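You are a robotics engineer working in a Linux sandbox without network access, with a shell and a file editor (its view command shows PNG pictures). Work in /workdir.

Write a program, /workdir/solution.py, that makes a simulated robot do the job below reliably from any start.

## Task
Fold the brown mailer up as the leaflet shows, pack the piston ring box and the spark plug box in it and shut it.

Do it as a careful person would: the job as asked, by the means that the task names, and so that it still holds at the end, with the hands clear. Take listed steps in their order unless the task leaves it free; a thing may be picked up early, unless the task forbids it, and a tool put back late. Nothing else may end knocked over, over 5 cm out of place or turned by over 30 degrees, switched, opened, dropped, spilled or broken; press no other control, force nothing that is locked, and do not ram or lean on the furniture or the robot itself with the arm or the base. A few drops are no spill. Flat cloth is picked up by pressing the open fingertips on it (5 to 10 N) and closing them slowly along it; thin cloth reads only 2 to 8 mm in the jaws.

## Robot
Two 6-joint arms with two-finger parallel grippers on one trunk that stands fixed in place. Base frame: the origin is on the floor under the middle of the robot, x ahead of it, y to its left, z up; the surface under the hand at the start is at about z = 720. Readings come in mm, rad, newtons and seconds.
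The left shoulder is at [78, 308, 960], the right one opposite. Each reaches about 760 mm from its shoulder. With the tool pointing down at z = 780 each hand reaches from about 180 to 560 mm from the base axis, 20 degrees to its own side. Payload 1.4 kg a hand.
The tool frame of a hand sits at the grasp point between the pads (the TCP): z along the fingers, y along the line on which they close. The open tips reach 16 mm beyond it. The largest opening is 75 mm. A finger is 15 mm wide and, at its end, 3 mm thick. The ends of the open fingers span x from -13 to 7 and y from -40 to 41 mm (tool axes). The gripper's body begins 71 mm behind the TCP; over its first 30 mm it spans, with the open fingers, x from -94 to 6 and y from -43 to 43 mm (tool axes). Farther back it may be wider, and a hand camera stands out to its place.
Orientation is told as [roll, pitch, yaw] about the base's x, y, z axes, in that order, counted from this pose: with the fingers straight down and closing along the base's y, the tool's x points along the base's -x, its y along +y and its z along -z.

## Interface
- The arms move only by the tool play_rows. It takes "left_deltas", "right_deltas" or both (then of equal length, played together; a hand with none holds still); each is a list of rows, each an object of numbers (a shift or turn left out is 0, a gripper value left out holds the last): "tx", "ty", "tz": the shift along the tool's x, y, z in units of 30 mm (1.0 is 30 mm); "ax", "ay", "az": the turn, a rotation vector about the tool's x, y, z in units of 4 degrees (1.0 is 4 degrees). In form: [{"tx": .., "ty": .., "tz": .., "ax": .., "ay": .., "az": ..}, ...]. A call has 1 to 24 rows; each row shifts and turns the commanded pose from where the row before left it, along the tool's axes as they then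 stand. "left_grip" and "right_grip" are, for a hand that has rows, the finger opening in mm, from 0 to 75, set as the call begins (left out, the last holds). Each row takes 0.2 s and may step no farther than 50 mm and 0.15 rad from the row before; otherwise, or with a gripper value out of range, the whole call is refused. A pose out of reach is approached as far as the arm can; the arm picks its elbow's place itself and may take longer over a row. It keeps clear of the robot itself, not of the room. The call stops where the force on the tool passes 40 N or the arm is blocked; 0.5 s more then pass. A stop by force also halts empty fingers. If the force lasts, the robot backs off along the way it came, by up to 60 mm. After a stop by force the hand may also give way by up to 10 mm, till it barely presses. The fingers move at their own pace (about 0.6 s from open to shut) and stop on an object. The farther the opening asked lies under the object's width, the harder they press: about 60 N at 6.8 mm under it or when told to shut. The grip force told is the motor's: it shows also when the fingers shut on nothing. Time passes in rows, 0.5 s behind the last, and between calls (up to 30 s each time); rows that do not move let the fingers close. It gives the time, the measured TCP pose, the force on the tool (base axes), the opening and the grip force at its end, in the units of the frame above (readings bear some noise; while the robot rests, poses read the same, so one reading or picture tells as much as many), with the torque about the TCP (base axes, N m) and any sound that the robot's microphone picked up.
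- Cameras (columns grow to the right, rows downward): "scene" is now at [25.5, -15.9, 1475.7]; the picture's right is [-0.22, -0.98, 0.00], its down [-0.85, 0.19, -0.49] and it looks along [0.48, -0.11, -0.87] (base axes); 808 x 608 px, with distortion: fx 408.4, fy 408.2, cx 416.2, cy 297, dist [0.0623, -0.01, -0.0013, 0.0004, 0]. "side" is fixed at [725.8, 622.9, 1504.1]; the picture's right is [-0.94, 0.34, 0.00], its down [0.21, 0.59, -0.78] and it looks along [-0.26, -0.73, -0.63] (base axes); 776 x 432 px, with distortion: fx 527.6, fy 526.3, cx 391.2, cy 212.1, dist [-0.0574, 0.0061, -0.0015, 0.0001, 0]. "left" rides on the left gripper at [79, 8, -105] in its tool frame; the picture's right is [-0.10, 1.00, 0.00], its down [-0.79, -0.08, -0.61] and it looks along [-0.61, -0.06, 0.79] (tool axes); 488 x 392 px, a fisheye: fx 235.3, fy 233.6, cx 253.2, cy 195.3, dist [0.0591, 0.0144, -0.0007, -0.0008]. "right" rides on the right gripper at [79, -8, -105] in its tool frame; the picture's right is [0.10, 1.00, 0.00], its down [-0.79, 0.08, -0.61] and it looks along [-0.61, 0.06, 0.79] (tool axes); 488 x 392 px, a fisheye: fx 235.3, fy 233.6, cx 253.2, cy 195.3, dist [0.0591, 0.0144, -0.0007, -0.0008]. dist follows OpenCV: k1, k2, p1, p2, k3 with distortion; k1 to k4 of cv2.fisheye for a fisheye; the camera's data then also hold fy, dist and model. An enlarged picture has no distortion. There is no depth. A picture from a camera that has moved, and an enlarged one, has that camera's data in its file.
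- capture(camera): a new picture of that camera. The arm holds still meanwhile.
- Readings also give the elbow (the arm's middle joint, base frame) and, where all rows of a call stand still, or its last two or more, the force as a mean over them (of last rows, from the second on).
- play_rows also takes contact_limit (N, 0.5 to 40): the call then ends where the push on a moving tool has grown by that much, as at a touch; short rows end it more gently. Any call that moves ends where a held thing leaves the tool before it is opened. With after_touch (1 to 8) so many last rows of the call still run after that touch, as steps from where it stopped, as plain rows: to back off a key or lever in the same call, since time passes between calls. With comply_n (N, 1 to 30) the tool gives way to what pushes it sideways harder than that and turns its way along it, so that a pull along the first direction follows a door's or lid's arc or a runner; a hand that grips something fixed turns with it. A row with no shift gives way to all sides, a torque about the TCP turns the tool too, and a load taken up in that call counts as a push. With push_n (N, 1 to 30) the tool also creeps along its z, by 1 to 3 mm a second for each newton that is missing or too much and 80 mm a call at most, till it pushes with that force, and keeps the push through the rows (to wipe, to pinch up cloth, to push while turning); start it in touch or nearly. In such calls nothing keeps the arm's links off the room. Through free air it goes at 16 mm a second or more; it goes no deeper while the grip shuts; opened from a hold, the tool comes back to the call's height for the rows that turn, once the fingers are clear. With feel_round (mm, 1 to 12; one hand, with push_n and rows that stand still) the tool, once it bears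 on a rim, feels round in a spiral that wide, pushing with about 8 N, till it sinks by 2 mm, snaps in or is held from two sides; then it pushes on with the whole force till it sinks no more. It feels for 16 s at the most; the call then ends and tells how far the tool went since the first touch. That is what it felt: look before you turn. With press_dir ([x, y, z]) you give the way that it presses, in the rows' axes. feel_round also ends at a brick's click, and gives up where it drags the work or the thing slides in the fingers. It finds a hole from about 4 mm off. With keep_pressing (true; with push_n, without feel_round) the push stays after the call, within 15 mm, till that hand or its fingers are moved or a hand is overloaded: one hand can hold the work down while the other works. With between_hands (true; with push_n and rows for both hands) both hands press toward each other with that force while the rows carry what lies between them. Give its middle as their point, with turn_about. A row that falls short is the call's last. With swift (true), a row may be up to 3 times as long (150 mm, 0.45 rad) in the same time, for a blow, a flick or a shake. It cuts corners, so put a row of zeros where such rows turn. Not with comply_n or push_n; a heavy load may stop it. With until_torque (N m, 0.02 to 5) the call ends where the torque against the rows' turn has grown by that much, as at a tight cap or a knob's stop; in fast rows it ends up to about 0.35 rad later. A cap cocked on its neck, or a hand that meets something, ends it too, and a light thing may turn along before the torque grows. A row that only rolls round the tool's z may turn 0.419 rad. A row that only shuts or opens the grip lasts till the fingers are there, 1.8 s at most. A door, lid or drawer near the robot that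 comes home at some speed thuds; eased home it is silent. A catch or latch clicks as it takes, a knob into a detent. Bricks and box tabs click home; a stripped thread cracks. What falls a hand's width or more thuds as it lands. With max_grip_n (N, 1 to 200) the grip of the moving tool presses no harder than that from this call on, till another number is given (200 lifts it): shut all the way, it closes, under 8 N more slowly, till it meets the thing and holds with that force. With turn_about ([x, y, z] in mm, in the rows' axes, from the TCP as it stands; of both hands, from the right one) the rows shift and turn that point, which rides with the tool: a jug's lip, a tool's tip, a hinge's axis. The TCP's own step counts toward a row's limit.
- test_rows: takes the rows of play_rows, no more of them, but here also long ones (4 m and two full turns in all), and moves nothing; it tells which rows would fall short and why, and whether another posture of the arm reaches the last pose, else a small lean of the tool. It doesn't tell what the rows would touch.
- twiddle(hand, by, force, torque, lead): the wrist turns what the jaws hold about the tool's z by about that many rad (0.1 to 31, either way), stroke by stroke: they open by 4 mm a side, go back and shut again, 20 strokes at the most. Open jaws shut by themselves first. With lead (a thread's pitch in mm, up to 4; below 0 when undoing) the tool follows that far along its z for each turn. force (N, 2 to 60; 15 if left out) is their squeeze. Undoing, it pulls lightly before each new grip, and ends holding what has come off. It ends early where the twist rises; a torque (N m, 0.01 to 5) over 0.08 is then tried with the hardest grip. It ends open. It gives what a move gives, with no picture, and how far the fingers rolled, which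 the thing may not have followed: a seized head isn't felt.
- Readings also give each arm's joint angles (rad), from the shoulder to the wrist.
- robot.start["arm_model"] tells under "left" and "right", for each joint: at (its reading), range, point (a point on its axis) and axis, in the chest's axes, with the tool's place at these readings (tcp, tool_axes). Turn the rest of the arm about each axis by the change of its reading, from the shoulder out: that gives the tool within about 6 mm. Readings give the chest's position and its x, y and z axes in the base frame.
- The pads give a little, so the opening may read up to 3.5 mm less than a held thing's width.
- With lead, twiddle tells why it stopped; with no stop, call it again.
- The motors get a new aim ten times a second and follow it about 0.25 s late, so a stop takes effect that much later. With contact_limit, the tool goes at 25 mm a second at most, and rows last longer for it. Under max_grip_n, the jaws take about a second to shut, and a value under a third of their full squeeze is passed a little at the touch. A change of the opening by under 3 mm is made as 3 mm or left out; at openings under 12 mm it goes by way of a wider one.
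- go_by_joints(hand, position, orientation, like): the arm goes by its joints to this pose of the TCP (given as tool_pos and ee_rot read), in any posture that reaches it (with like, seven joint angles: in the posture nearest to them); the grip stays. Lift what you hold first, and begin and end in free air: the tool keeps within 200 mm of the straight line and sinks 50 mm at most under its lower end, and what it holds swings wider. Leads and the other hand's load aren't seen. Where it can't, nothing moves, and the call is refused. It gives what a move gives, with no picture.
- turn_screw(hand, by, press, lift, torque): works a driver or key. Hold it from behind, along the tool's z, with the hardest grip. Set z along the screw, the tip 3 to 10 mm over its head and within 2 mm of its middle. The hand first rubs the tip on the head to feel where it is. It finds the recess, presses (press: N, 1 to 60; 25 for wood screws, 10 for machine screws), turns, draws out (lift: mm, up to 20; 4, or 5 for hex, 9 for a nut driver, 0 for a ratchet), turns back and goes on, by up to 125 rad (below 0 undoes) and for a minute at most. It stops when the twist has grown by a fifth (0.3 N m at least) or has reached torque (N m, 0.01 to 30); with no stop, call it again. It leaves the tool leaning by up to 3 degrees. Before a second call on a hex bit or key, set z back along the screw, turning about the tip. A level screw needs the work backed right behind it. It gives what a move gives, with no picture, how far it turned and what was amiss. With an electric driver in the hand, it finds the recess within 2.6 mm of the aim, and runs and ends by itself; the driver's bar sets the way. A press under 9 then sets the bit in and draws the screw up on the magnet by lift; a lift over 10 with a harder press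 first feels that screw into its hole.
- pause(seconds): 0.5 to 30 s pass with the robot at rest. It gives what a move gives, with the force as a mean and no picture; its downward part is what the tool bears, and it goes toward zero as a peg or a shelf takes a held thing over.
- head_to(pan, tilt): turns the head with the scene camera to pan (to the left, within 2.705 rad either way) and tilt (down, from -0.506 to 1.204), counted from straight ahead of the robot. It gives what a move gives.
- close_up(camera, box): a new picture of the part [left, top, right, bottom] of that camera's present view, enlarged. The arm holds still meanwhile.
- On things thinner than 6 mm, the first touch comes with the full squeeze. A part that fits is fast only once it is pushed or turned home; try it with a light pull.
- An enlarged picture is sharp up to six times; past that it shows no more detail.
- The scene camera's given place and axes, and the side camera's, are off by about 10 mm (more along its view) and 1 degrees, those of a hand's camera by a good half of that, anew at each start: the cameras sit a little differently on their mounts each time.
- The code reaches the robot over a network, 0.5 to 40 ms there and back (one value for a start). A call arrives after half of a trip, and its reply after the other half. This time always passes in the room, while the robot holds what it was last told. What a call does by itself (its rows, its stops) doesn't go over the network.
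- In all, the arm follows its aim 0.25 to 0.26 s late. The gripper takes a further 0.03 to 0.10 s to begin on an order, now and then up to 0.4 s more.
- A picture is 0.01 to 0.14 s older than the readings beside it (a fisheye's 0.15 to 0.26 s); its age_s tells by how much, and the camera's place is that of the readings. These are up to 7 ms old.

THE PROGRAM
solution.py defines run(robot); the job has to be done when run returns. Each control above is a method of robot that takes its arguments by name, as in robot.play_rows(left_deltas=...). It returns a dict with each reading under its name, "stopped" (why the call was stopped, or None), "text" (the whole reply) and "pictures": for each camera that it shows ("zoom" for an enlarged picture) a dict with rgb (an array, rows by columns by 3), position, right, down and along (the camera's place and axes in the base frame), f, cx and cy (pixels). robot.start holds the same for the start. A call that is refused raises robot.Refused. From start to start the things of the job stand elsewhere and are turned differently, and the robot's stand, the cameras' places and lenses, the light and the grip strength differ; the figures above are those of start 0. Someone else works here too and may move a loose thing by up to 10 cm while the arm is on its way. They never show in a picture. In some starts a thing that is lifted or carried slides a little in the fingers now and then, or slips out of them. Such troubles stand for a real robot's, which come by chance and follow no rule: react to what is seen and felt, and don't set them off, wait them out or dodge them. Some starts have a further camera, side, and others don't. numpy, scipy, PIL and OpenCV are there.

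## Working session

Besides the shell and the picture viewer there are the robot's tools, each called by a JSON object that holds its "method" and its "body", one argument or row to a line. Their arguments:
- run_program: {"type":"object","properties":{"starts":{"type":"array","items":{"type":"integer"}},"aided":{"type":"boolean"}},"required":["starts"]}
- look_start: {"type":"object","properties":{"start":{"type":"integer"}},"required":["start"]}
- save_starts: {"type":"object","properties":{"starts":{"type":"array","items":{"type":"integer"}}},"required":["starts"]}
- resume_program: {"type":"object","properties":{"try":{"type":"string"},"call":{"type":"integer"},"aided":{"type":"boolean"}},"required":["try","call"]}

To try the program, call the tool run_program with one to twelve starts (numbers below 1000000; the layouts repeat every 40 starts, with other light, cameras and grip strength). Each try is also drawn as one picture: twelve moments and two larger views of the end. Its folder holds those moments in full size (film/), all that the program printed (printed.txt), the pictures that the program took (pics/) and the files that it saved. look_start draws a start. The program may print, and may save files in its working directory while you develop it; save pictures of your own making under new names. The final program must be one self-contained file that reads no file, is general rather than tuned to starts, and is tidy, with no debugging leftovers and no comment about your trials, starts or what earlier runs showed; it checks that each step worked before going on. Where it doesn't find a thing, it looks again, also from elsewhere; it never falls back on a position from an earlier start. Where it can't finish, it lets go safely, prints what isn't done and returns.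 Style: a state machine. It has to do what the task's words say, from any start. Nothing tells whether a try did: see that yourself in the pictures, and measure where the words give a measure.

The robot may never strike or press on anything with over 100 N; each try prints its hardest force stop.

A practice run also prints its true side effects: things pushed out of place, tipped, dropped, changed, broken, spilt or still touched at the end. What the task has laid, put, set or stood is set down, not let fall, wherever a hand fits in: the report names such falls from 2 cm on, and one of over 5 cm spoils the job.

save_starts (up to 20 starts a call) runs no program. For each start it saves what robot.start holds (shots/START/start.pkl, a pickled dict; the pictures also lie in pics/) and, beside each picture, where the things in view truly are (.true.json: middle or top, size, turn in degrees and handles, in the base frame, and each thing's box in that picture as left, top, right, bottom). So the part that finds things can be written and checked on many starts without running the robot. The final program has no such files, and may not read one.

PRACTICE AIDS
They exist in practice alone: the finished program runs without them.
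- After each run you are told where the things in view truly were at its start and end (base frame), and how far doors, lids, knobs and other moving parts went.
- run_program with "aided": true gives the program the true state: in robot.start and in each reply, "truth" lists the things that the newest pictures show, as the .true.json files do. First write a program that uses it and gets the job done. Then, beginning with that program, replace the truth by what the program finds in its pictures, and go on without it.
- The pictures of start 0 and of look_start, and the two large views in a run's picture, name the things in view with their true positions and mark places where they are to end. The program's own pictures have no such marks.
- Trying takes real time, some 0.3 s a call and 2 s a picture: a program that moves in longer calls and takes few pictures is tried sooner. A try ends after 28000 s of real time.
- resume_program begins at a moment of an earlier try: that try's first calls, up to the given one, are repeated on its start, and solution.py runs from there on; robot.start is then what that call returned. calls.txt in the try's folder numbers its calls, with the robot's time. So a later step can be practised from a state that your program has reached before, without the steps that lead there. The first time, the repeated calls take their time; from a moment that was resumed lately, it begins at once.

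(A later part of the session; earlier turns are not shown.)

{"method": "run_program", "body": {
  "starts": [40,42,43,46,47,49,54,60,67,68]
}}

```text
start 40: the program ran to its end; ended at 1076 s after 548 calls; force stops 1, the hardest at 40 N; side effects: none; picture: runs/087_start40/film.png
truly, at the start (base frame, mm): brown mailer middle [309.0, -171.0, 721.0], turned -146.0 degrees; piston ring box middle [573.0, -90.0, 728.0], turned -14.0 degrees; brown mailer inside top [311.0, -174.0, 723.0], turned -146.0 degrees; spark plug box middle [645.0, 56.0, 730.0], turned -91.0 degrees; brown mailer back wall middle [354.0, -237.0, 721.0], turned to 0.0 degrees (shut 90.0, open 0.0); brown mailer lid middle [398.0, -302.0, 721.0], turned to -0.0 degrees (shut 90.0, open 0.0); brown mailer left lid wing middle [477.0, -248.0, 721.0], turned to 0.0 degrees (shut 90.0, open 0.0); brown mailer left back ear middle [439.0, -177.0, 721.0], turned to 0.0 degrees (shut 90.0, open 0.0); brown mailer tuck flap middle [439.0, -364.0, 721.0], turned to -0.0 degrees (shut 90.0, open 0.0); brown mailer right lid wing middle [318.0, -356.0, 721.0], turned to -0.0 degrees (shut 90.0, open 0.0); brown mailer right back ear middle [266.0, -294.0, 721.0], turned to 0.0 degrees (shut 90.0, open 0.0); brown mailer left outer wall middle [404.0, -106.0, 721.0], turned to -0.0 degrees (shut 90.0, open 0.0); brown mailer left wall top middle [431.0, -87.0, 721.0], turned to 0.0 degrees (shut 90.0, open 0.0); lapping stick middle [421.0, -441.0, 729.0], turned -127.0 degrees; brown mailer right outer wall middle [213.0, -236.0, 721.0], turned to -0.0 degrees (shut 90.0, open 0.0); brown mailer front wall middle [264.0, -105.0, 721.0], turned to -0.0 degrees (shut 90.0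, open 0.0)
truly, at the end (base frame, mm): brown mailer middle [441.0, -35.0, 721.0], turned -92.0 degrees; piston ring box middle [453.0, -11.0, 731.0], turned -3.0 degrees; brown mailer inside top [445.0, -35.0, 723.0], turned -92.0 degrees; spark plug box middle [444.0, -66.0, 733.0], turned -3.0 degrees; lapping stick middle [421.0, -441.0, 729.0], turned -127.0 degrees; wire brush middle [332.0, -544.0, 740.0], turned -60.0 degrees; spark plug middle [177.0, -569.0, 728.0], turned -85.0 degrees; piston middle [488.0, -601.0, 743.0], turned -105.0 degrees; brown mailer right wall top middle [438.0, -118.0, 781.0], turned to 82.1 degrees (shut 90.0, open 0.0); brown mailer right front ear middle [409.0, -117.0, 750.0], turned to 89.4 degrees (shut 90.0, open 0.0); head nut middle [264.0, -723.0, 729.0], turned -135.0 degrees; brown mailer right outer wall middle [438.0, -121.0, 751.0], turned to 89.6 degrees (shut 90.0, open 0.0); brown mailer right inner wall middle [438.0, -114.0, 753.0], turned to 97.2 degrees (shut 90.0, open 0.0); brown mailer right lid wing middle [440.0, -110.0, 757.0], turned to 89.0 degrees (shut 90.0, open 0.0); brown mailer right back ear middle [466.0, -118.0, 749.0], turned to 89.4 degrees (shut 90.0, open 0.0); steel rinsing cup middle [431.0, -728.0, 758.0], turned -135.0 degrees
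truly, parts that move: brown mailer back wall turns from 90 (shut) to 0 (open) degrees: 0 at the start, 0 to 147.3 on the way, 91.2 at the end; brown mailer lid turns from 90 (shut) to 0 (open) degrees: -0 at the start, -3.5 to 91.5 on the way, 91.3 at the end; brown mailer left lid wing turns from 90 (shut) to 0 (open) degrees: 0 at the start, 0 to 152.8 on the way, 91.4 at the end; brown mailer left back ear turns from 90 (shut) to 0 (open) degrees: 0 at the start, -27.3 to 152.6 on the way, 89.4 at the end; brown mailer tuck flap turns from 90 (shut) to 0 (open) degrees: -0 at the start, -0 to 134.1 on the way, 88.3 at the end; brown mailer right lid wing turns from 90 (shut) to 0 (open) degrees: -0 at the start, -0 to 146.2 on the way, 89 at the end; brown mailer right back ear turns from 90 (shut) to 0 (open) degrees: 0 at the start, -26.1 to 145.4 on the way, 89.4 at the end; brown mailer left outer wall turns from 90 (shut) to 0 (open) degrees: -0 at the start, -0 to 90.4 on the way, 89.6 at the end
Setback in back_wall: stopped in row 12 (right hand): the force on the tool passed its limit at 40 N (the readings are from after the stop); the commanded pose is now the measured one
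The mailer is folded, packed and shut.

start 42: the program ran to its end; ended at 168 s after 109 calls; force stops 0; side effects: none; picture: runs/087_start42/film.png
truly, at the start (base frame, mm): brown mailer middle [426.0, -179.0, 721.0], turned -89.0 degrees; piston ring box middle [416.0, 168.0, 728.0], turned -63.0 degrees; brown mailer inside top [430.0, -179.0, 723.0], turned -89.0 degrees; spark plug box middle [618.0, 41.0, 730.0], turned -83.0 degrees; brown mailer front wall middle [347.0, -180.0, 721.0], turned to 0.0 degrees (shut 90.0, open 0.0); brown mailer right front ear middle [349.0, -284.0, 721.0], turned to -0.0 degrees (shut 90.0, open 0.0); brown mailer right outer wall middle [428.0, -294.0, 721.0], turned to -0.0 degrees (shut 90.0, open 0.0); brown mailer right wall top middle [428.0, -327.0, 721.0], turned to -0.0 degrees (shut 90.0, open 0.0); brown mailer back wall middle [506.0, -177.0, 721.0], turned to -0.0 degrees (shut 90.0, open 0.0); brown mailer right back ear middle [506.0, -282.0, 721.0], turned to 0.0 degrees (shut 90.0, open 0.0); brown mailer left front ear middle [346.0, -75.0, 721.0], turned to -0.0 degrees (shut 90.0, open 0.0); brown mailer right inner wall middle [429.0, -359.0, 721.0], turned to -0.0 degrees (shut 90.0, open 0.0); brown mailer left outer wall middle [425.0, -63.0, 721.0], turned to -0.0 degrees (shut 90.0, open 0.0); brown mailer left back ear middle [503.0, -73.0, 721.0], turned to 0.0 degrees (shut 90.0, open 0.0); brown mailer left wall top middle [424.0, -30.0, 721.0], turned to -0.0 degrees (shut 90.0, open 0.0); brown mailer lid middle [585.0, -176.0, 721.0], turned to -0.0 degrees (shut 90.0, open 0.0)
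truly, at the end (base frame, mm): brown mailer middle [426.0, -179.0, 721.0], turned -89.0 degrees; piston ring box middle [416.0, 168.0, 728.0], turned -63.0 degrees; brown mailer inside top [430.0, -179.0, 723.0], turned -89.0 degrees; spark plug box middle [618.0, 41.0, 730.0], turned -83.0 degrees; brown mailer right front ear middle [349.0, -284.0, 721.0], turned to -0.0 degrees (shut 90.0, open 0.0); brown mailer right inner wall middle [429.0, -359.0, 721.0], turned to -0.0 degrees (shut 90.0, open 0.0); brown mailer right wall top middle [428.0, -327.0, 721.0], turned to -0.0 degrees (shut 90.0, open 0.0); brown mailer right outer wall middle [428.0, -294.0, 721.0], turned to -0.0 degrees (shut 90.0, open 0.0); brown mailer front wall middle [347.0, -180.0, 721.0], turned to 0.0 degrees (shut 90.0, open 0.0); brown mailer right back ear middle [506.0, -282.0, 721.0], turned to 0.0 degrees (shut 90.0, open 0.0); brown mailer back wall middle [506.0, -177.0, 721.0], turned to -0.0 degrees (shut 90.0, open 0.0); brown mailer right lid wing middle [586.0, -272.0, 721.0], turned to 0.0 degrees (shut 90.0, open 0.0); brown mailer left front ear middle [346.0, -75.0, 721.0], turned to -0.0 degrees (shut 90.0, open 0.0); brown mailer left outer wall middle [425.0, -63.0, 721.0], turned to -0.0 degrees (shut 90.0, open 0.0); brown mailer lid middle [585.0, -176.0, 721.0], turned to -0.0 degrees (shut 90.0, open 0.0); spark plug middle [627.0, -627.0, 728.0], turned -40.0 degrees
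truly, parts that move: brown mailer front wall turns from 90 (shut) to 0 (open) degrees: 0 at the start, 0 to 0 on the way, 0 at the end; brown mailer right front ear turns from 90 (shut) to 0 (open) degrees: -0 at the start, -0 to -0 on the way, -0 at the end; brown mailer right outer wall turns from 90 (shut) to 0 (open) degrees: -0 at the start, -0 to -0 on the way, -0 at the end; brown mailer right wall top turns from 90 (shut) to 0 (open) degrees: -0 at the start, -0 to -0 on the way, -0 at the end; brown mailer back wall turns from 90 (shut) to 0 (open) degrees: -0 at the start, -0 to -0 on the way, -0 at the end; brown mailer right back ear turns from 90 (shut) to 0 (open) degrees: 0 at the start, 0 to 0 on the way, 0 at the end; brown mailer left front ear turns from 90 (shut) to 0 (open) degrees: -0 at the start, -0 to -0 on the way, -0 at the end; brown mailer right inner wall turns from 90 (shut) to 0 (open) degrees: -0 at the start, -0 to -0 on the way, -0 at the end
Setback in park: the piston ring box is not in the fingers
Setback in park: the piston ring box is not in the fingers
Setback in park: the piston ring box is not in the fingers
Setback in park: the piston ring box is not in the fingers
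Setback in park: the piston ring box is not where it was
Setback in park: the piston ring box is not in the fingers
Not done: back wall, front wall, left ears, right ears, right side, left side, pack, tuck flap, first wing, second wing, shut

start 43: the program ran to its end; ended at 1016 s after 528 calls; force stops 0; side effects: none; picture: runs/087_start43/film.png
truly, at the start (base frame, mm): brown mailer middle [435.0, -150.0, 721.0], turned -140.0 degrees; piston ring box middle [723.0, -55.0, 728.0], turned 37.0 degrees; brown mailer inside top [438.0, -154.0, 723.0], turned -140.0 degrees; spark plug box middle [560.0, 61.0, 730.0], turned -41.0 degrees; brown mailer right back ear middle [405.0, -278.0, 721.0], turned to 0.0 degrees (shut 90.0, open 0.0); brown mailer right lid wing middle [463.0, -334.0, 721.0], turned to 0.0 degrees (shut 90.0, open 0.0); brown mailer right outer wall middle [346.0, -224.0, 721.0], turned to -0.0 degrees (shut 90.0, open 0.0); brown mailer right wall top middle [321.0, -245.0, 721.0], turned to -0.0 degrees (shut 90.0, open 0.0); brown mailer right inner wall middle [297.0, -266.0, 721.0], turned to -0.0 degrees (shut 90.0, open 0.0); brown mailer back wall middle [487.0, -212.0, 721.0], turned to -0.0 degrees (shut 90.0, open 0.0); brown mailer lid middle [537.0, -272.0, 721.0], turned to -0.0 degrees (shut 90.0, open 0.0); lapping stick middle [491.0, -440.0, 729.0], turned -127.0 degrees; brown mailer tuck flap middle [584.0, -330.0, 721.0], turned to -0.0 degrees (shut 90.0, open 0.0); brown mailer right front ear middle [305.0, -157.0, 721.0], turned to -0.0 degrees (shut 90.0, open 0.0); brown mailer front wall middle [384.0, -89.0, 721.0], turned to 0.0 degrees (shut 90.0, open 0.0); brown mailer left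 lid wing middle [610.0, -211.0, 721.0], turned to 0.0 degrees (shut 90.0, open 0.0)
truly, at the end (base frame, mm): brown mailer middle [443.0, -83.0, 721.0], turned -93.0 degrees; piston ring box middle [450.0, -55.0, 731.0], turned -4.0 degrees; brown mailer inside top [447.0, -83.0, 723.0], turned -93.0 degrees; spark plug box middle [446.0, -109.0, 733.0], turned -4.0 degrees; spark plug middle [248.0, -569.0, 728.0], turned -85.0 degrees; wire brush middle [403.0, -544.0, 740.0], turned -60.0 degrees; lapping stick middle [491.0, -440.0, 729.0], turned -127.0 degrees; brown mailer right wall top middle [439.0, -166.0, 781.0], turned to 80.2 degrees (shut 90.0, open 0.0); brown mailer right front ear middle [410.0, -164.0, 750.0], turned to 89.4 degrees (shut 90.0, open 0.0); brown mailer right outer wall middle [439.0, -169.0, 751.0], turned to 89.6 degrees (shut 90.0, open 0.0); brown mailer right inner wall middle [439.0, -162.0, 753.0], turned to 99.0 degrees (shut 90.0, open 0.0); brown mailer right lid wing middle [441.0, -158.0, 757.0], turned to 89.0 degrees (shut 90.0, open 0.0); brown mailer right back ear middle [467.0, -167.0, 749.0], turned to 89.5 degrees (shut 90.0, open 0.0); head nut middle [334.0, -723.0, 729.0], turned -135.0 degrees; piston middle [559.0, -601.0, 743.0], turned -105.0 degrees; head nut middle [317.0, -747.0, 729.0], turned -118.0 degrees
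truly, parts that move: brown mailer right back ear turns from 90 (shut) to 0 (open) degrees: 0 at the start, -23.9 to 148.7 on the way, 89.5 at the end; brown mailer right lid wing turns from 90 (shut) to 0 (open) degrees: 0 at the start, -0.6 to 143.1 on the way, 89 at the end; brown mailer right outer wall turns from 90 (shut) to 0 (open) degrees: -0 at the start, -3.1 to 90.4 on the way, 89.6 at the end; brown mailer right wall top turns from 90 (shut) to 0 (open) degrees: -0 at the start, -0.2 to 98.6 on the way, 80.2 at the end; brown mailer right inner wall turns from 90 (shut) to 0 (open) degrees: -0 at the start, -0 to 111.4 on the way, 99 at the end; brown mailer back wall turns from 90 (shut) to 0 (open) degrees: -0 at the start, -0 to 146.4 on the way, 91.2 at the end; brown mailer lid turns from 90 (shut) to 0 (open) degrees: -0 at the start, -2.1 to 91.5 on the way, 91.5 at the end; brown mailer tuck flap turns from 90 (shut) to 0 (open) degrees: -0 at the start, -0 to 125.2 on the way, 88.1 at the end
The mailer is folded, packed and shut.

start 46: the program ran to its end; ended at 1008 s after 512 calls; force stops 0; side effects: none; picture: runs/087_start46/film.png
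truly, at the start (base frame, mm): brown mailer middle [344.0, -83.0, 721.0], turned -109.0 degrees; piston ring box middle [524.0, 68.0, 728.0], turned 103.0 degrees; brown mailer inside top [348.0, -84.0, 723.0], turned -109.0 degrees; spark plug box middle [433.0, 175.0, 730.0], turned 139.0 degrees; brown mailer right back ear middle [385.0, -207.0, 721.0], turned to 0.0 degrees (shut 90.0, open 0.0); brown mailer back wall middle [420.0, -109.0, 721.0], turned to -0.0 degrees (shut 90.0, open 0.0); brown mailer right outer wall middle [307.0, -192.0, 721.0], turned to -0.0 degrees (shut 90.0, open 0.0); brown mailer right wall top middle [296.0, -223.0, 721.0], turned to -0.0 degrees (shut 90.0, open 0.0); brown mailer right lid wing middle [463.0, -225.0, 721.0], turned to 0.0 degrees (shut 90.0, open 0.0); brown mailer right front ear middle [236.0, -156.0, 721.0], turned to -0.0 degrees (shut 90.0, open 0.0); brown mailer lid middle [494.0, -134.0, 721.0], turned to -0.0 degrees (shut 90.0, open 0.0); brown mailer right inner wall middle [286.0, -253.0, 721.0], turned to -0.0 degrees (shut 90.0, open 0.0); brown mailer front wall middle [269.0, -57.0, 721.0], turned to 0.0 degrees (shut 90.0, open 0.0); brown mailer left back ear middle [452.0, -9.0, 721.0], turned to 0.0 degrees (shut 90.0, open 0.0); brown mailer left outer wall middle [382.0, 27.0, 721.0], turned to -0.0 degrees (shut 90.0, open 0.0); brown mailer left lid wing middle [525.0, -43.0, 721.0], turned to 0.0 degrees (shut 90.0, open 0.0)
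truly, at the end (base frame, mm): brown mailer middle [425.0, 5.0, 721.0], turned -91.0 degrees; piston ring box middle [433.0, 30.0, 731.0], turned 178.0 degrees; brown mailer inside top [429.0, 4.0, 723.0], turned -91.0 degrees; spark plug box middle [426.0, -23.0, 733.0], turned 176.0 degrees; wire brush middle [262.0, -474.0, 740.0], turned -60.0 degrees; lapping stick middle [350.0, -370.0, 729.0], turned -127.0 degrees; piston middle [417.0, -530.0, 743.0], turned -105.0 degrees; spark plug middle [107.0, -498.0, 728.0], turned -85.0 degrees; steel rinsing cup middle [361.0, -658.0, 758.0], turned -135.0 degrees; head nut middle [193.0, -653.0, 729.0], turned -135.0 degrees; copper washer middle [223.0, -682.0, 725.0], turned -135.0 degrees; head nut middle [175.0, -676.0, 729.0], turned -118.0 degrees; copper washer middle [206.0, -706.0, 725.0], turned -135.0 degrees; steel nut dish middle [177.0, -700.0, 732.0], turned -130.0 degrees; leaflet middle [674.0, -406.0, 974.0], turned -135.0 degrees; brown mailer left wall top middle [427.0, 87.0, 781.0], turned to 80.7 degrees (shut 90.0, open 0.0)
truly, parts that move: brown mailer right back ear turns from 90 (shut) to 0 (open) degrees: 0 at the start, -26.6 to 149.5 on the way, 89.4 at the end; brown mailer back wall turns from 90 (shut) to 0 (open) degrees: -0 at the start, -0 to 147.4 on the way, 91.2 at the end; brown mailer right outer wall turns from 90 (shut) to 0 (open) degrees: -0 at the start, -0 to 90.4 on the way, 89.6 at the end; brown mailer right wall top turns from 90 (shut) to 0 (open) degrees: -0 at the start, -0.2 to 99 on the way, 81.7 at the end; brown mailer right lid wing turns from 90 (shut) to 0 (open) degrees: 0 at the start, -0.2 to 150.2 on the way, 89.5 at the end; brown mailer right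 front ear turns from 90 (shut) to 0 (open) degrees: -0 at the start, -3.6 to 149.8 on the way, 89.4 at the end; brown mailer lid turns from 90 (shut) to 0 (open) degrees: -0 at the start, -3.3 to 91.5 on the way, 91.5 at the end; brown mailer right inner wall turns from 90 (shut) to 0 (open) degrees: -0 at the start, -0 to 111.1 on the way, 97.6 at the end
Setback in park: the spark plug box is not where it was
The mailer is folded, packed and shut.

start 47: the program ran to its end; ended at 1064 s after 540 calls; force stops 0; side effects: none; picture: runs/087_start47/film.png
truly, at the start (base frame, mm): brown mailer middle [415.0, -280.0, 721.0], turned -115.0 degrees; piston ring box middle [567.0, 3.0, 728.0], turned 123.0 degrees; brown mailer inside top [418.0, -281.0, 723.0], turned -115.0 degrees; spark plug box middle [586.0, -164.0, 730.0], turned -34.0 degrees; brown mailer right wall top middle [352.0, -414.0, 721.0], turned to -0.0 degrees (shut 90.0, open 0.0); brown mailer right outer wall middle [366.0, -384.0, 721.0], turned to -0.0 degrees (shut 90.0, open 0.0); brown mailer right front ear middle [299.0, -341.0, 721.0], turned to -0.0 degrees (shut 90.0, open 0.0); brown mailer right inner wall middle [338.0, -443.0, 721.0], turned to -0.0 degrees (shut 90.0, open 0.0); brown mailer right back ear middle [442.0, -408.0, 721.0], turned to 0.0 degrees (shut 90.0, open 0.0); brown mailer front wall middle [342.0, -246.0, 721.0], turned to 0.0 degrees (shut 90.0, open 0.0); lapping stick middle [385.0, -546.0, 729.0], turned -127.0 degrees; brown mailer back wall middle [487.0, -314.0, 721.0], turned to -0.0 degrees (shut 90.0, open 0.0); brown mailer right lid wing middle [518.0, -434.0, 721.0], turned to 0.0 degrees (shut 90.0, open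 0.0); brown mailer lid middle [558.0, -347.0, 721.0], turned to -0.0 degrees (shut 90.0, open 0.0); brown mailer left front ear middle [388.0, -152.0, 721.0], turned to -0.0 degrees (shut 90.0, open 0.0); brown mailer left outer wall middle [463.0, -175.0, 721.0], turned to -0.0 degrees (shut 90.0, open 0.0)
truly, at the end (base frame, mm): brown mailer middle [437.0, -116.0, 721.0], turned -93.0 degrees; piston ring box middle [453.0, -88.0, 731.0], turned 176.0 degrees; brown mailer inside top [441.0, -116.0, 723.0], turned -93.0 degrees; spark plug box middle [440.0, -145.0, 733.0], turned -3.0 degrees; lapping stick middle [385.0, -546.0, 729.0], turned -127.0 degrees; wire brush middle [297.0, -650.0, 740.0], turned -60.0 degrees; brown mailer right wall top middle [432.0, -198.0, 781.0], turned to 80.3 degrees (shut 90.0, open 0.0); brown mailer right front ear middle [403.0, -197.0, 750.0], turned to 89.4 degrees (shut 90.0, open 0.0); brown mailer right outer wall middle [432.0, -202.0, 751.0], turned to 89.6 degrees (shut 90.0, open 0.0); brown mailer right inner wall middle [432.0, -194.0, 753.0], turned to 98.9 degrees (shut 90.0, open 0.0); brown mailer right lid wing middle [434.0, -191.0, 757.0], turned to 89.0 degrees (shut 90.0, open 0.0); spark plug middle [142.0, -675.0, 728.0], turned -85.0 degrees; brown mailer right back ear middle [460.0, -200.0, 749.0], turned to 89.5 degrees (shut 90.0, open 0.0); brown mailer front wall middle [386.0, -113.0, 751.0], turned to 89.2 degrees (shut 90.0, open 0.0); brown mailer tuck flap middle [389.0, -113.0, 750.0], turned to 88.1 degrees (shut 90.0, open 0.0); piston middle [453.0, -707.0, 743.0], turned -105.0 degrees
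truly, parts that move: brown mailer right wall top turns from 90 (shut) to 0 (open) degrees: -0 at the start, -0.2 to 97.9 on the way, 80.3 at the end; brown mailer right outer wall turns from 90 (shut) to 0 (open) degrees: -0 at the start, -3.5 to 90.6 on the way, 89.6 at the end; brown mailer right front ear turns from 90 (shut) to 0 (open) degrees: -0 at the start, -5.3 to 158 on the way, 89.4 at the end; brown mailer right inner wall turns from 90 (shut) to 0 (open) degrees: -0 at the start, -0 to 112 on the way, 98.9 at the end; brown mailer right back ear turns from 90 (shut) to 0 (open) degrees: 0 at the start, -22.6 to 155.2 on the way, 89.5 at the end; brown mailer front wall turns from 90 (shut) to 0 (open) degrees: 0 at the start, 0 to 138.6 on the way, 89.2 at the end; brown mailer back wall turns from 90 (shut) to 0 (open) degrees: -0 at the start, -0 to 145.7 on the way, 91.2 at the end; brown mailer right lid wing turns from 90 (shut) to 0 (open) degrees: 0 at the start, -0.5 to 143.9 on the way, 89 at the end
The mailer is folded, packed and shut.

start 49: the program ran to its end; ended at 1011 s after 510 calls; force stops 0; side effects: none; picture: runs/087_start49/film.png
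truly, at the start (base frame, mm): brown mailer middle [330.0, -179.0, 721.0], turned -109.0 degrees; piston ring box middle [538.0, 17.0, 728.0], turned 175.0 degrees; brown mailer inside top [334.0, -180.0, 723.0], turned -109.0 degrees; spark plug box middle [621.0, -60.0, 730.0], turned 143.0 degrees; brown mailer right outer wall middle [292.0, -288.0, 721.0], turned to -0.0 degrees (shut 90.0, open 0.0); brown mailer right wall top middle [281.0, -319.0, 721.0], turned to -0.0 degrees (shut 90.0, open 0.0); brown mailer right front ear middle [221.0, -251.0, 721.0], turned to -0.0 degrees (shut 90.0, open 0.0); brown mailer right back ear middle [369.0, -303.0, 721.0], turned to 0.0 degrees (shut 90.0, open 0.0); brown mailer right inner wall middle [270.0, -349.0, 721.0], turned to -0.0 degrees (shut 90.0, open 0.0); brown mailer front wall middle [255.0, -152.0, 721.0], turned to 0.0 degrees (shut 90.0, open 0.0); brown mailer back wall middle [405.0, -205.0, 721.0], turned to -0.0 degrees (shut 90.0, open 0.0); brown mailer right lid wing middle [448.0, -322.0, 721.0], turned to 0.0 degrees (shut 90.0, open 0.0); brown mailer lid middle [479.0, -231.0, 721.0], turned to -0.0 degrees (shut 90.0, open 0.0); brown mailer left outer wall middle [368.0, -70.0, 721.0], turned to -0.0 degrees (shut 90.0, open 0.0); brown mailer left front ear middle [290.0, -54.0, 721.0], turned to -0.0 degrees (shut 90.0, open 0.0); brown mailer left back ear middle [438.0, -106.0, 721.0], turned to 0.0 degrees (shut 90.0, open 0.0)
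truly, at the end (base frame, mm): brown mailer middle [441.0, -31.0, 721.0], turned -97.0 degrees; piston ring box middle [454.0, -6.0, 731.0], turned 171.0 degrees; brown mailer inside top [445.0, -31.0, 723.0], turned -97.0 degrees; spark plug box middle [442.0, -60.0, 733.0], turned 171.0 degrees; lapping stick middle [385.0, -476.0, 729.0], turned -127.0 degrees; wire brush middle [297.0, -580.0, 740.0], turned -60.0 degrees; spark plug middle [142.0, -604.0, 728.0], turned -85.0 degrees; piston middle [453.0, -636.0, 743.0], turned -105.0 degrees; brown mailer right wall top middle [431.0, -113.0, 781.0], turned to 81.8 degrees (shut 90.0, open 0.0); brown mailer right front ear middle [402.0, -109.0, 750.0], turned to 89.4 degrees (shut 90.0, open 0.0); brown mailer right outer wall middle [430.0, -116.0, 751.0], turned to 89.6 degrees (shut 90.0, open 0.0); brown mailer right inner wall middle [431.0, -109.0, 753.0], turned to 97.4 degrees (shut 90.0, open 0.0); brown mailer right lid wing middle [433.0, -105.0, 757.0], turned to 89.0 degrees (shut 90.0, open 0.0); brown mailer right back ear middle [458.0, -116.0, 749.0], turned to 89.4 degrees (shut 90.0, open 0.0); head nut middle [228.0, -759.0, 729.0], turned -135.0 degrees; steel rinsing cup middle [396.0, -764.0, 758.0], turned -135.0 degrees
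truly, parts that move: brown mailer right outer wall turns from 90 (shut) to 0 (open) degrees: -0 at the start, -0.7 to 90.4 on the way, 89.6 at the end; brown mailer right wall top turns from 90 (shut) to 0 (open) degrees: -0 at the start, -0.2 to 99.1 on the way, 81.8 at the end; brown mailer right front ear turns from 90 (shut) to 0 (open) degrees: -0 at the start, -14.4 to 150.9 on the way, 89.4 at the end; brown mailer right back ear turns from 90 (shut) to 0 (open) degrees: 0 at the start, -24.1 to 146.2 on the way, 89.4 at the end; brown mailer right inner wall turns from 90 (shut) to 0 (open) degrees: -0 at the start, -0 to 111.2 on the way, 97.4 at the end; brown mailer front wall turns from 90 (shut) to 0 (open) degrees: 0 at the start, 0 to 143.4 on the way, 89.2 at the end; brown mailer back wall turns from 90 (shut) to 0 (open) degrees: -0 at the start, -0 to 146.6 on the way, 91.2 at the end; brown mailer right lid wing turns from 90 (shut) to 0 (open) degrees: 0 at the start, -0.3 to 146.3 on the way, 89 at the end
The mailer is folded, packed and shut.

start 54: the program ran to its end; ended at 1100 s after 575 calls; force stops 1, the hardest at 40 N; side effects: none; picture: runs/087_start54/film.png
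truly, at the start (base frame, mm): brown mailer middle [332.0, -126.0, 721.0], turned -127.0 degrees; piston ring box middle [520.0, 162.0, 728.0], turned 137.0 degrees; brown mailer inside top [335.0, -128.0, 723.0], turned -127.0 degrees; spark plug box middle [548.0, -34.0, 730.0], turned -180.0 degrees; brown mailer right outer wall middle [263.0, -218.0, 721.0], turned to -0.0 degrees (shut 90.0, open 0.0); brown mailer front wall middle [268.0, -78.0, 721.0], turned to 0.0 degrees (shut 90.0, open 0.0); brown mailer right front ear middle [207.0, -162.0, 721.0], turned to -0.0 degrees (shut 90.0, open 0.0); brown mailer back wall middle [396.0, -174.0, 721.0], turned to -0.0 degrees (shut 90.0, open 0.0); brown mailer right back ear middle [332.0, -256.0, 721.0], turned to 0.0 degrees (shut 90.0, open 0.0); brown mailer right wall top middle [243.0, -245.0, 721.0], turned to -0.0 degrees (shut 90.0, open 0.0); brown mailer right inner wall middle [224.0, -270.0, 721.0], turned to -0.0 degrees (shut 90.0, open 0.0); brown mailer left outer wall middle [401.0, -33.0, 721.0], turned to -0.0 degrees (shut 90.0, open 0.0); brown mailer left front ear middle [331.0, 5.0, 721.0], turned to -0.0 degrees (shut 90.0, open 0.0); brown mailer left back ear middle [457.0, -89.0, 721.0], turned to 0.0 degrees (shut 90.0, open 0.0); brown mailer lid middle [459.0, -220.0, 721.0], turned to -0.0 degrees (shut 90.0, open 0.0); brown mailer right lid wing middle [402.0, -297.0, 721.0], turned to 0.0 degrees (shut 90.0, open 0.0)
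truly, at the end (base frame, mm): brown mailer middle [400.0, 30.0, 721.0], turned -89.0 degrees; piston ring box middle [412.0, 51.0, 731.0], turned 179.0 degrees; brown mailer inside top [404.0, 30.0, 723.0], turned -89.0 degrees; spark plug box middle [406.0, -5.0, 733.0], turned 178.0 degrees; lapping stick middle [314.0, -405.0, 729.0], turned -127.0 degrees; wire brush middle [226.0, -509.0, 740.0], turned -60.0 degrees; piston middle [382.0, -566.0, 743.0], turned -105.0 degrees; leaflet middle [622.0, -446.0, 974.0], turned -133.0 degrees; spark plug middle [71.0, -533.0, 728.0], turned -85.0 degrees; steel rinsing cup middle [325.0, -693.0, 758.0], turned -135.0 degrees; brown mailer left wall top middle [400.0, 112.0, 781.0], turned to 81.2 degrees (shut 90.0, open 0.0); head nut middle [158.0, -688.0, 729.0], turned -135.0 degrees; brown mailer left front ear middle [371.0, 112.0, 750.0], turned to 89.4 degrees (shut 90.0, open 0.0); rusty wheel ramp middle [725.0, -355.0, 781.0], turned -133.0 degrees; brown mailer left outer wall middle [399.0, 116.0, 751.0], turned to 89.6 degrees (shut 90.0, open 0.0); brown mailer left inner wall middle [400.0, 109.0, 753.0], turned to 98.0 degrees (shut 90.0, open 0.0)
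truly, parts that move: brown mailer right outer wall turns from 90 (shut) to 0 (open) degrees: -0 at the start, -0.6 to 90.4 on the way, 89.6 at the end; brown mailer front wall turns from 90 (shut) to 0 (open) degrees: 0 at the start, 0 to 143.8 on the way, 89.2 at the end; brown mailer right front ear turns from 90 (shut) to 0 (open) degrees: -0 at the start, -16.1 to 146.6 on the way, 89.4 at the end; brown mailer back wall turns from 90 (shut) to 0 (open) degrees: -0 at the start, -0 to 146.4 on the way, 91.2 at the end; brown mailer right back ear turns from 90 (shut) to 0 (open) degrees: 0 at the start, -23.7 to 149.8 on the way, 89.4 at the end; brown mailer right wall top turns from 90 (shut) to 0 (open) degrees: -0 at the start, -0.2 to 99 on the way, 80.9 at the end; brown mailer right inner wall turns from 90 (shut) to 0 (open) degrees: -0 at the start, -0 to 111.6 on the way, 98.3 at the end; brown mailer left outer wall turns from 90 (shut) to 0 (open) degrees: -0 at the start, -2.9 to 90.4 on the way, 89.6 at the end
Setback in front_wall: stopped in row 15 (right hand): the force on the tool passed its limit at 40 N (the readings are from after the stop); the commanded pose is now the measured one
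Setback in tuck_flap: the mailer has wandered off
The mailer is folded, packed and shut.

start 60: the program ran to its end; ended at 1099 s after 551 calls; force stops 1, the hardest at 40 N; side effects: none; picture: runs/087_start60/film.png
truly, at the start (base frame, mm): brown mailer middle [370.0, -141.0, 721.0], turned -104.0 degrees; piston ring box middle [519.0, 36.0, 728.0], turned -54.0 degrees; brown mailer inside top [374.0, -142.0, 723.0], turned -104.0 degrees; spark plug box middle [657.0, -47.0, 730.0], turned 61.0 degrees; brown mailer right outer wall middle [343.0, -253.0, 721.0], turned to -0.0 degrees (shut 90.0, open 0.0); brown mailer right wall top middle [336.0, -285.0, 721.0], turned to -0.0 degrees (shut 90.0, open 0.0); brown mailer right inner wall middle [328.0, -316.0, 721.0], turned to -0.0 degrees (shut 90.0, open 0.0); brown mailer right back ear middle [422.0, -261.0, 721.0], turned to 0.0 degrees (shut 90.0, open 0.0); brown mailer right front ear middle [270.0, -224.0, 721.0], turned to -0.0 degrees (shut 90.0, open 0.0); brown mailer back wall middle [448.0, -159.0, 721.0], turned to -0.0 degrees (shut 90.0, open 0.0); brown mailer front wall middle [293.0, -122.0, 721.0], turned to 0.0 degrees (shut 90.0, open 0.0); brown mailer right lid wing middle [502.0, -271.0, 721.0], turned to 0.0 degrees (shut 90.0, open 0.0); brown mailer lid middle [524.0, -178.0, 721.0], turned to -0.0 degrees (shut 90.0, open 0.0); brown mailer left outer wall middle [397.0, -28.0, 721.0], turned to -0.0 degrees (shut 90.0, open 0.0); brown mailer left back ear middle [471.0, -57.0, 721.0], turned to 0.0 degrees (shut 90.0, open 0.0); brown mailer left front ear middle [318.0, -21.0, 721.0], turned to -0.0 degrees (shut 90.0, open 0.0)
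truly, at the end (base frame, mm): brown mailer middle [451.0, -90.0, 721.0], turned -95.0 degrees; piston ring box middle [459.0, -68.0, 731.0], turned -6.0 degrees; brown mailer inside top [455.0, -91.0, 723.0], turned -95.0 degrees; spark plug box middle [451.0, -120.0, 733.0], turned -6.0 degrees; lapping stick middle [420.0, -511.0, 729.0], turned -127.0 degrees; wire brush middle [332.0, -615.0, 740.0], turned -60.0 degrees; spark plug middle [177.0, -639.0, 728.0], turned -85.0 degrees; brown mailer right wall top middle [444.0, -173.0, 781.0], turned to 81.2 degrees (shut 90.0, open 0.0); brown mailer right front ear middle [415.0, -170.0, 750.0], turned to 89.4 degrees (shut 90.0, open 0.0); brown mailer right outer wall middle [444.0, -176.0, 751.0], turned to 89.6 degrees (shut 90.0, open 0.0); brown mailer right inner wall middle [444.0, -169.0, 753.0], turned to 98.0 degrees (shut 90.0, open 0.0); brown mailer right lid wing middle [446.0, -165.0, 757.0], turned to 89.0 degrees (shut 90.0, open 0.0); brown mailer right back ear middle [472.0, -175.0, 749.0], turned to 89.4 degrees (shut 90.0, open 0.0); piston middle [488.0, -672.0, 743.0], turned -105.0 degrees; brown mailer front wall middle [400.0, -86.0, 751.0], turned to 89.2 degrees (shut 90.0, open 0.0); brown mailer tuck flap middle [403.0, -86.0, 750.0], turned to 88.1 degrees (shut 90.0, open 0.0)
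truly, parts that move: brown mailer right outer wall turns from 90 (shut) to 0 (open) degrees: -0 at the start, -0.2 to 90.4 on the way, 89.6 at the end; brown mailer right wall top turns from 90 (shut) to 0 (open) degrees: -0 at the start, -0.2 to 99.2 on the way, 81.2 at the end; brown mailer right inner wall turns from 90 (shut) to 0 (open) degrees: -0 at the start, -0 to 111.6 on the way, 98 at the end; brown mailer right back ear turns from 90 (shut) to 0 (open) degrees: 0 at the start, -28.9 to 150.4 on the way, 89.4 at the end; brown mailer right front ear turns from 90 (shut) to 0 (open) degrees: -0 at the start, -12.1 to 150.1 on the way, 89.4 at the end; brown mailer back wall turns from 90 (shut) to 0 (open) degrees: -0 at the start, -0 to 148.5 on the way, 91.2 at the end; brown mailer front wall turns from 90 (shut) to 0 (open) degrees: 0 at the start, 0 to 142.3 on the way, 89.2 at the end; brown mailer right lid wing turns from 90 (shut) to 0 (open) degrees: 0 at the start, 0 to 147.3 on the way, 89 at the end
Setback in park: the piston ring box is not where it was
Setback in back_wall: stopped in row 2 (right hand): the arm was blocked; the commanded pose is now the measured one
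Setback in back_wall: stopped in row 16 (left hand): the force on the tool passed its limit at 40 N (the readings are from after the stop); the commanded pose is now the measured one
The mailer is folded, packed and shut.

start 67: the program ran to its end; ended at 82 s after 68 calls; force stops 0; side effects: none; picture: runs/087_start67/film.png
truly, at the start (base frame, mm): brown mailer middle [390.0, -79.0, 721.0], turned -153.0 degrees; piston ring box middle [425.0, 147.0, 728.0], turned 74.0 degrees; brown mailer inside top [392.0, -83.0, 723.0], turned -153.0 degrees; spark plug box middle [317.0, 111.0, 730.0], turned -105.0 degrees; brown mailer right back ear middle [333.0, -197.0, 721.0], turned to 0.0 degrees (shut 90.0, open 0.0); brown mailer left front ear middle [447.0, 39.0, 721.0], turned to -0.0 degrees (shut 90.0, open 0.0); brown mailer right outer wall middle [287.0, -132.0, 721.0], turned to -0.0 degrees (shut 90.0, open 0.0); brown mailer back wall middle [426.0, -150.0, 721.0], turned to -0.0 degrees (shut 90.0, open 0.0); brown mailer front wall middle [353.0, -8.0, 721.0], turned to 0.0 degrees (shut 90.0, open 0.0); brown mailer right wall top middle [258.0, -147.0, 721.0], turned to -0.0 degrees (shut 90.0, open 0.0); brown mailer right lid wing middle [377.0, -264.0, 721.0], turned to 0.0 degrees (shut 90.0, open 0.0); brown mailer lid middle [462.0, -220.0, 721.0], turned to -0.0 degrees (shut 90.0, open 0.0); brown mailer right inner wall middle [229.0, -162.0, 721.0], turned to -0.0 degrees (shut 90.0, open 0.0); brown mailer right front ear middle [261.0, -57.0, 721.0], turned to -0.0 degrees (shut 90.0, open 0.0); brown mailer left outer wall middle [492.0, -26.0, 721.0], turned to -0.0 degrees (shut 90.0, open 0.0);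 brown mailer left wall top middle [522.0, -11.0, 721.0], turned to -0.0 degrees (shut 90.0, open 0.0)
truly, at the end (base frame, mm): brown mailer middle [390.0, -79.0, 721.0], turned -153.0 degrees; piston ring box middle [425.0, 147.0, 728.0], turned 74.0 degrees; brown mailer inside top [392.0, -83.0, 723.0], turned -153.0 degrees; spark plug box middle [380.0, 177.0, 730.0], turned -108.0 degrees; lapping stick middle [314.0, -405.0, 729.0], turned -127.0 degrees; wire brush middle [226.0, -509.0, 740.0], turned -60.0 degrees; piston middle [382.0, -566.0, 743.0], turned -105.0 degrees; brown mailer right lid wing middle [377.0, -264.0, 721.0], turned to 0.0 degrees (shut 90.0, open 0.0); spark plug middle [71.0, -533.0, 728.0], turned -85.0 degrees; brown mailer right back ear middle [333.0, -197.0, 721.0], turned to 0.0 degrees (shut 90.0, open 0.0); steel rinsing cup middle [325.0, -693.0, 758.0], turned -135.0 degrees; brown mailer tuck flap middle [496.0, -286.0, 721.0], turned to -0.0 degrees (shut 90.0, open 0.0); brown mailer right inner wall middle [229.0, -162.0, 721.0], turned to -0.0 degrees (shut 90.0, open 0.0); brown mailer lid middle [462.0, -220.0, 721.0], turned to -0.0 degrees (shut 90.0, open 0.0); brown mailer right wall top middle [258.0, -147.0, 721.0], turned to -0.0 degrees (shut 90.0, open 0.0); leaflet middle [639.0, -441.0, 974.0], turned -135.0 degrees
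truly, parts that move: brown mailer right back ear turns from 90 (shut) to 0 (open) degrees: 0 at the start, 0 to 0 on the way, 0 at the end; brown mailer left front ear turns from 90 (shut) to 0 (open) degrees: -0 at the start, -0 to -0 on the way, -0 at the end; brown mailer right outer wall turns from 90 (shut) to 0 (open) degrees: -0 at the start, -0 to -0 on the way, -0 at the end; brown mailer back wall turns from 90 (shut) to 0 (open) degrees: -0 at the start, -0 to -0 on the way, -0 at the end; brown mailer front wall turns from 90 (shut) to 0 (open) degrees: 0 at the start, 0 to 0 on the way, 0 at the end; brown mailer right wall top turns from 90 (shut) to 0 (open) degrees: -0 at the start, -0 to -0 on the way, -0 at the end; brown mailer right lid wing turns from 90 (shut) to 0 (open) degrees: 0 at the start, 0 to 0 on the way, 0 at the end; brown mailer lid turns from 90 (shut) to 0 (open) degrees: -0 at the start, -0 to -0 on the way, -0 at the end
Setback in park: the spark plug box is not where it was
Setback in park: the spark plug box is out of reach
Setback in park: the spark plug box is out of reach
Setback in park: the spark plug box is out of reach
Setback in park: the spark plug box is out of reach
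Setback in park: the spark plug box is out of reach
Not done: back wall, front wall, left ears, right ears, right side, left side, pack, tuck flap, first wing, second wing, shut

start 68: the program ran to its end; ended at 1032 s after 539 calls; force stops 0; side effects: none; picture: runs/087_start68/film.png
truly, at the start (base frame, mm): brown mailer middle [313.0, -75.0, 721.0], turned -116.0 degrees; piston ring box middle [549.0, 23.0, 728.0], turned -179.0 degrees; brown mailer inside top [317.0, -77.0, 723.0], turned -116.0 degrees; spark plug box middle [427.0, 169.0, 730.0], turned -50.0 degrees; brown mailer left inner wall middle [392.0, 87.0, 721.0], turned to -0.0 degrees (shut 90.0, open 0.0); brown mailer left wall top middle [378.0, 58.0, 721.0], turned to -0.0 degrees (shut 90.0, open 0.0); brown mailer left outer wall middle [364.0, 29.0, 721.0], turned to -0.0 degrees (shut 90.0, open 0.0); brown mailer left front ear middle [288.0, 53.0, 721.0], turned to -0.0 degrees (shut 90.0, open 0.0); brown mailer left back ear middle [429.0, -15.0, 721.0], turned to 0.0 degrees (shut 90.0, open 0.0); brown mailer right outer wall middle [263.0, -179.0, 721.0], turned to -0.0 degrees (shut 90.0, open 0.0); brown mailer right back ear middle [338.0, -203.0, 721.0], turned to 0.0 degrees (shut 90.0, open 0.0); brown mailer right wall top middle [248.0, -209.0, 721.0], turned to -0.0 degrees (shut 90.0, open 0.0); brown mailer back wall middle [385.0, -110.0, 721.0], turned to -0.0 degrees (shut 90.0, open 0.0); brown mailer right front ear middle [197.0, -135.0, 721.0], turned to -0.0 degrees (shut 90.0, open 0.0); brown mailer right inner wall middle [234.0, -237.0, 721.0], turned to -0.0 degrees (shut 90.0, open 0.0); brown mailer front wall middle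 [242.0, -40.0, 721.0], turned to 0.0 degrees (shut 90.0, open 0.0)
truly, at the end (base frame, mm): brown mailer middle [409.0, 6.0, 721.0], turned -94.0 degrees; piston ring box middle [420.0, 28.0, 731.0], turned 172.0 degrees; brown mailer inside top [413.0, 6.0, 723.0], turned -94.0 degrees; spark plug box middle [412.0, -25.0, 733.0], turned -8.0 degrees; wire brush middle [262.0, -474.0, 740.0], turned -60.0 degrees; lapping stick middle [350.0, -370.0, 729.0], turned -127.0 degrees; piston middle [417.0, -530.0, 743.0], turned -105.0 degrees; spark plug middle [107.0, -498.0, 728.0], turned -85.0 degrees; steel rinsing cup middle [361.0, -658.0, 758.0], turned -135.0 degrees; head nut middle [193.0, -653.0, 729.0], turned -135.0 degrees; copper washer middle [223.0, -682.0, 725.0], turned -135.0 degrees; head nut middle [175.0, -676.0, 729.0], turned -118.0 degrees; copper washer middle [207.0, -706.0, 725.0], turned -135.0 degrees; steel nut dish middle [177.0, -700.0, 732.0], turned -130.0 degrees; leaflet middle [652.0, -412.0, 974.0], turned -134.0 degrees; brown mailer left wall top middle [415.0, 89.0, 781.0], turned to 81.1 degrees (shut 90.0, open 0.0)
truly, parts that move: brown mailer left inner wall turns from 90 (shut) to 0 (open) degrees: -0 at the start, -0 to 111.3 on the way, 98.1 at the end; brown mailer left wall top turns from 90 (shut) to 0 (open) degrees: -0 at the start, -0.2 to 99.3 on the way, 81.1 at the end; brown mailer left outer wall turns from 90 (shut) to 0 (open) degrees: -0 at the start, -2.7 to 90.4 on the way, 89.6 at the end; brown mailer left front ear turns from 90 (shut) to 0 (open) degrees: -0 at the start, -7.7 to 146.9 on the way, 89.4 at the end; brown mailer left back ear turns from 90 (shut) to 0 (open) degrees: 0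 at the start, -22.3 to 154.6 on the way, 89.4 at the end; brown mailer right outer wall turns from 90 (shut) to 0 (open) degrees: -0 at the start, -0 to 90.3 on the way, 89.6 at the end; brown mailer right back ear turns from 90 (shut) to 0 (open) degrees: 0 at the start, -21.7 to 146.5 on the way, 89.4 at the end; brown mailer right wall top turns from 90 (shut) to 0 (open) degrees: -0 at the start, -0.1 to 98.7 on the way, 80.6 at the end
The mailer is folded, packed and shut.
```

```bash
cd /workdir; ls runs/087_start42 runs/087_start42/pics | head -60; sed -n 1,70p runs/087_start42/calls.txt | cut -c1-220
```

```text
runs/087_start42:
calls.txt
film
film.png
pics
printed.txt
solution.py

runs/087_start42/pics:
000_left.json
000_left.png
000_right.json
000_right.png
000_scene.json
000_scene.png
000_side.json
000_side.png
004_scene.json
004_scene.png
005_zoom.json
005_zoom.png
006_zoom.json
006_zoom.png
009_left.json
009_left.png
010_zoom.json
010_zoom.png
012_left.json
012_left.png
013_zoom.json
013_zoom.png
017_right.json
017_right.png
020_right.json
020_right.png
022_zoom.json
022_zoom.png
023_zoom.json
023_zoom.png
024_zoom.json
024_zoom.png
025_zoom.json
025_zoom.png
026_zoom.json
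026_zoom.png
029_left.json
029_left.png
041_zoom.json
041_zoom.png
042_zoom.json
042_zoom.png
043_zoom.json
043_zoom.png
046_left.json
046_left.png
058_zoom.json
058_zoom.png
059_zoom.json
059_zoom.png
060_zoom.json
1 0.9 s go_by_joints
2 2.1 s go_by_joints
3 3.3 s head_to
4 3.3 s capture
5 3.4 s close_up
6 5.2 s close_up
7 9.7 s play_rows
8 10.1 s capture
9 10.2 s close_up
10 13.3 s play_rows
11 13.8 s capture
12 13.9 s close_up
13 18.3 s play_rows
14 20.9 s play_rows
15 21.3 s capture
16 24.4 s play_rows
17 24.9 s capture
18 27.9 s play_rows
19 28.0 s close_up
20 28.3 s close_up
21 28.6 s close_up
22 28.9 s close_up
23 29.2 s close_up
24 33.2 s play_rows
25 33.6 s capture
26 35.6 s play_rows
27 36.6 s play_rows
28 42.8 s play_rows
29 43.9 s play_rows
30 46.3 s play_rows
31 49.3 s play_rows
32 50.0 s go_by_joints
33 51.4 s play_rows
34 52.1 s go_by_joints
35 52.2 s close_up
36 52.6 s close_up
37 52.8 s close_up
38 56.7 s play_rows
39 57.1 s capture
40 59.2 s play_rows
41 60.2 s play_rows
42 66.3 s play_rows
43 67.5 s play_rows
44 69.9 s play_rows
45 72.8 s play_rows
46 73.6 s go_by_joints
47 75.0 s play_rows
48 75.7 s go_by_joints
49 75.8 s close_up
50 76.2 s close_up
51 76.4 s close_up
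52 80.3 s play_rows
53 80.8 s capture
54 83.0 s play_rows
55 83.8 s play_rows
56 84.5 s play_rows
57 85.5 s play_rows
58 91.8 s play_rows
59 93.0 s play_rows
60 95.3 s play_rows
61 98.3 s play_rows
62 99.1 s go_by_joints
63 100.4 s play_rows
64 101.2 s go_by_joints
65 101.2 s close_up
66 101.6 s close_up
67 101.9 s close_up
68 105.7 s play_rows
69 106.2 s capture
70 108.4 s play_rows
```

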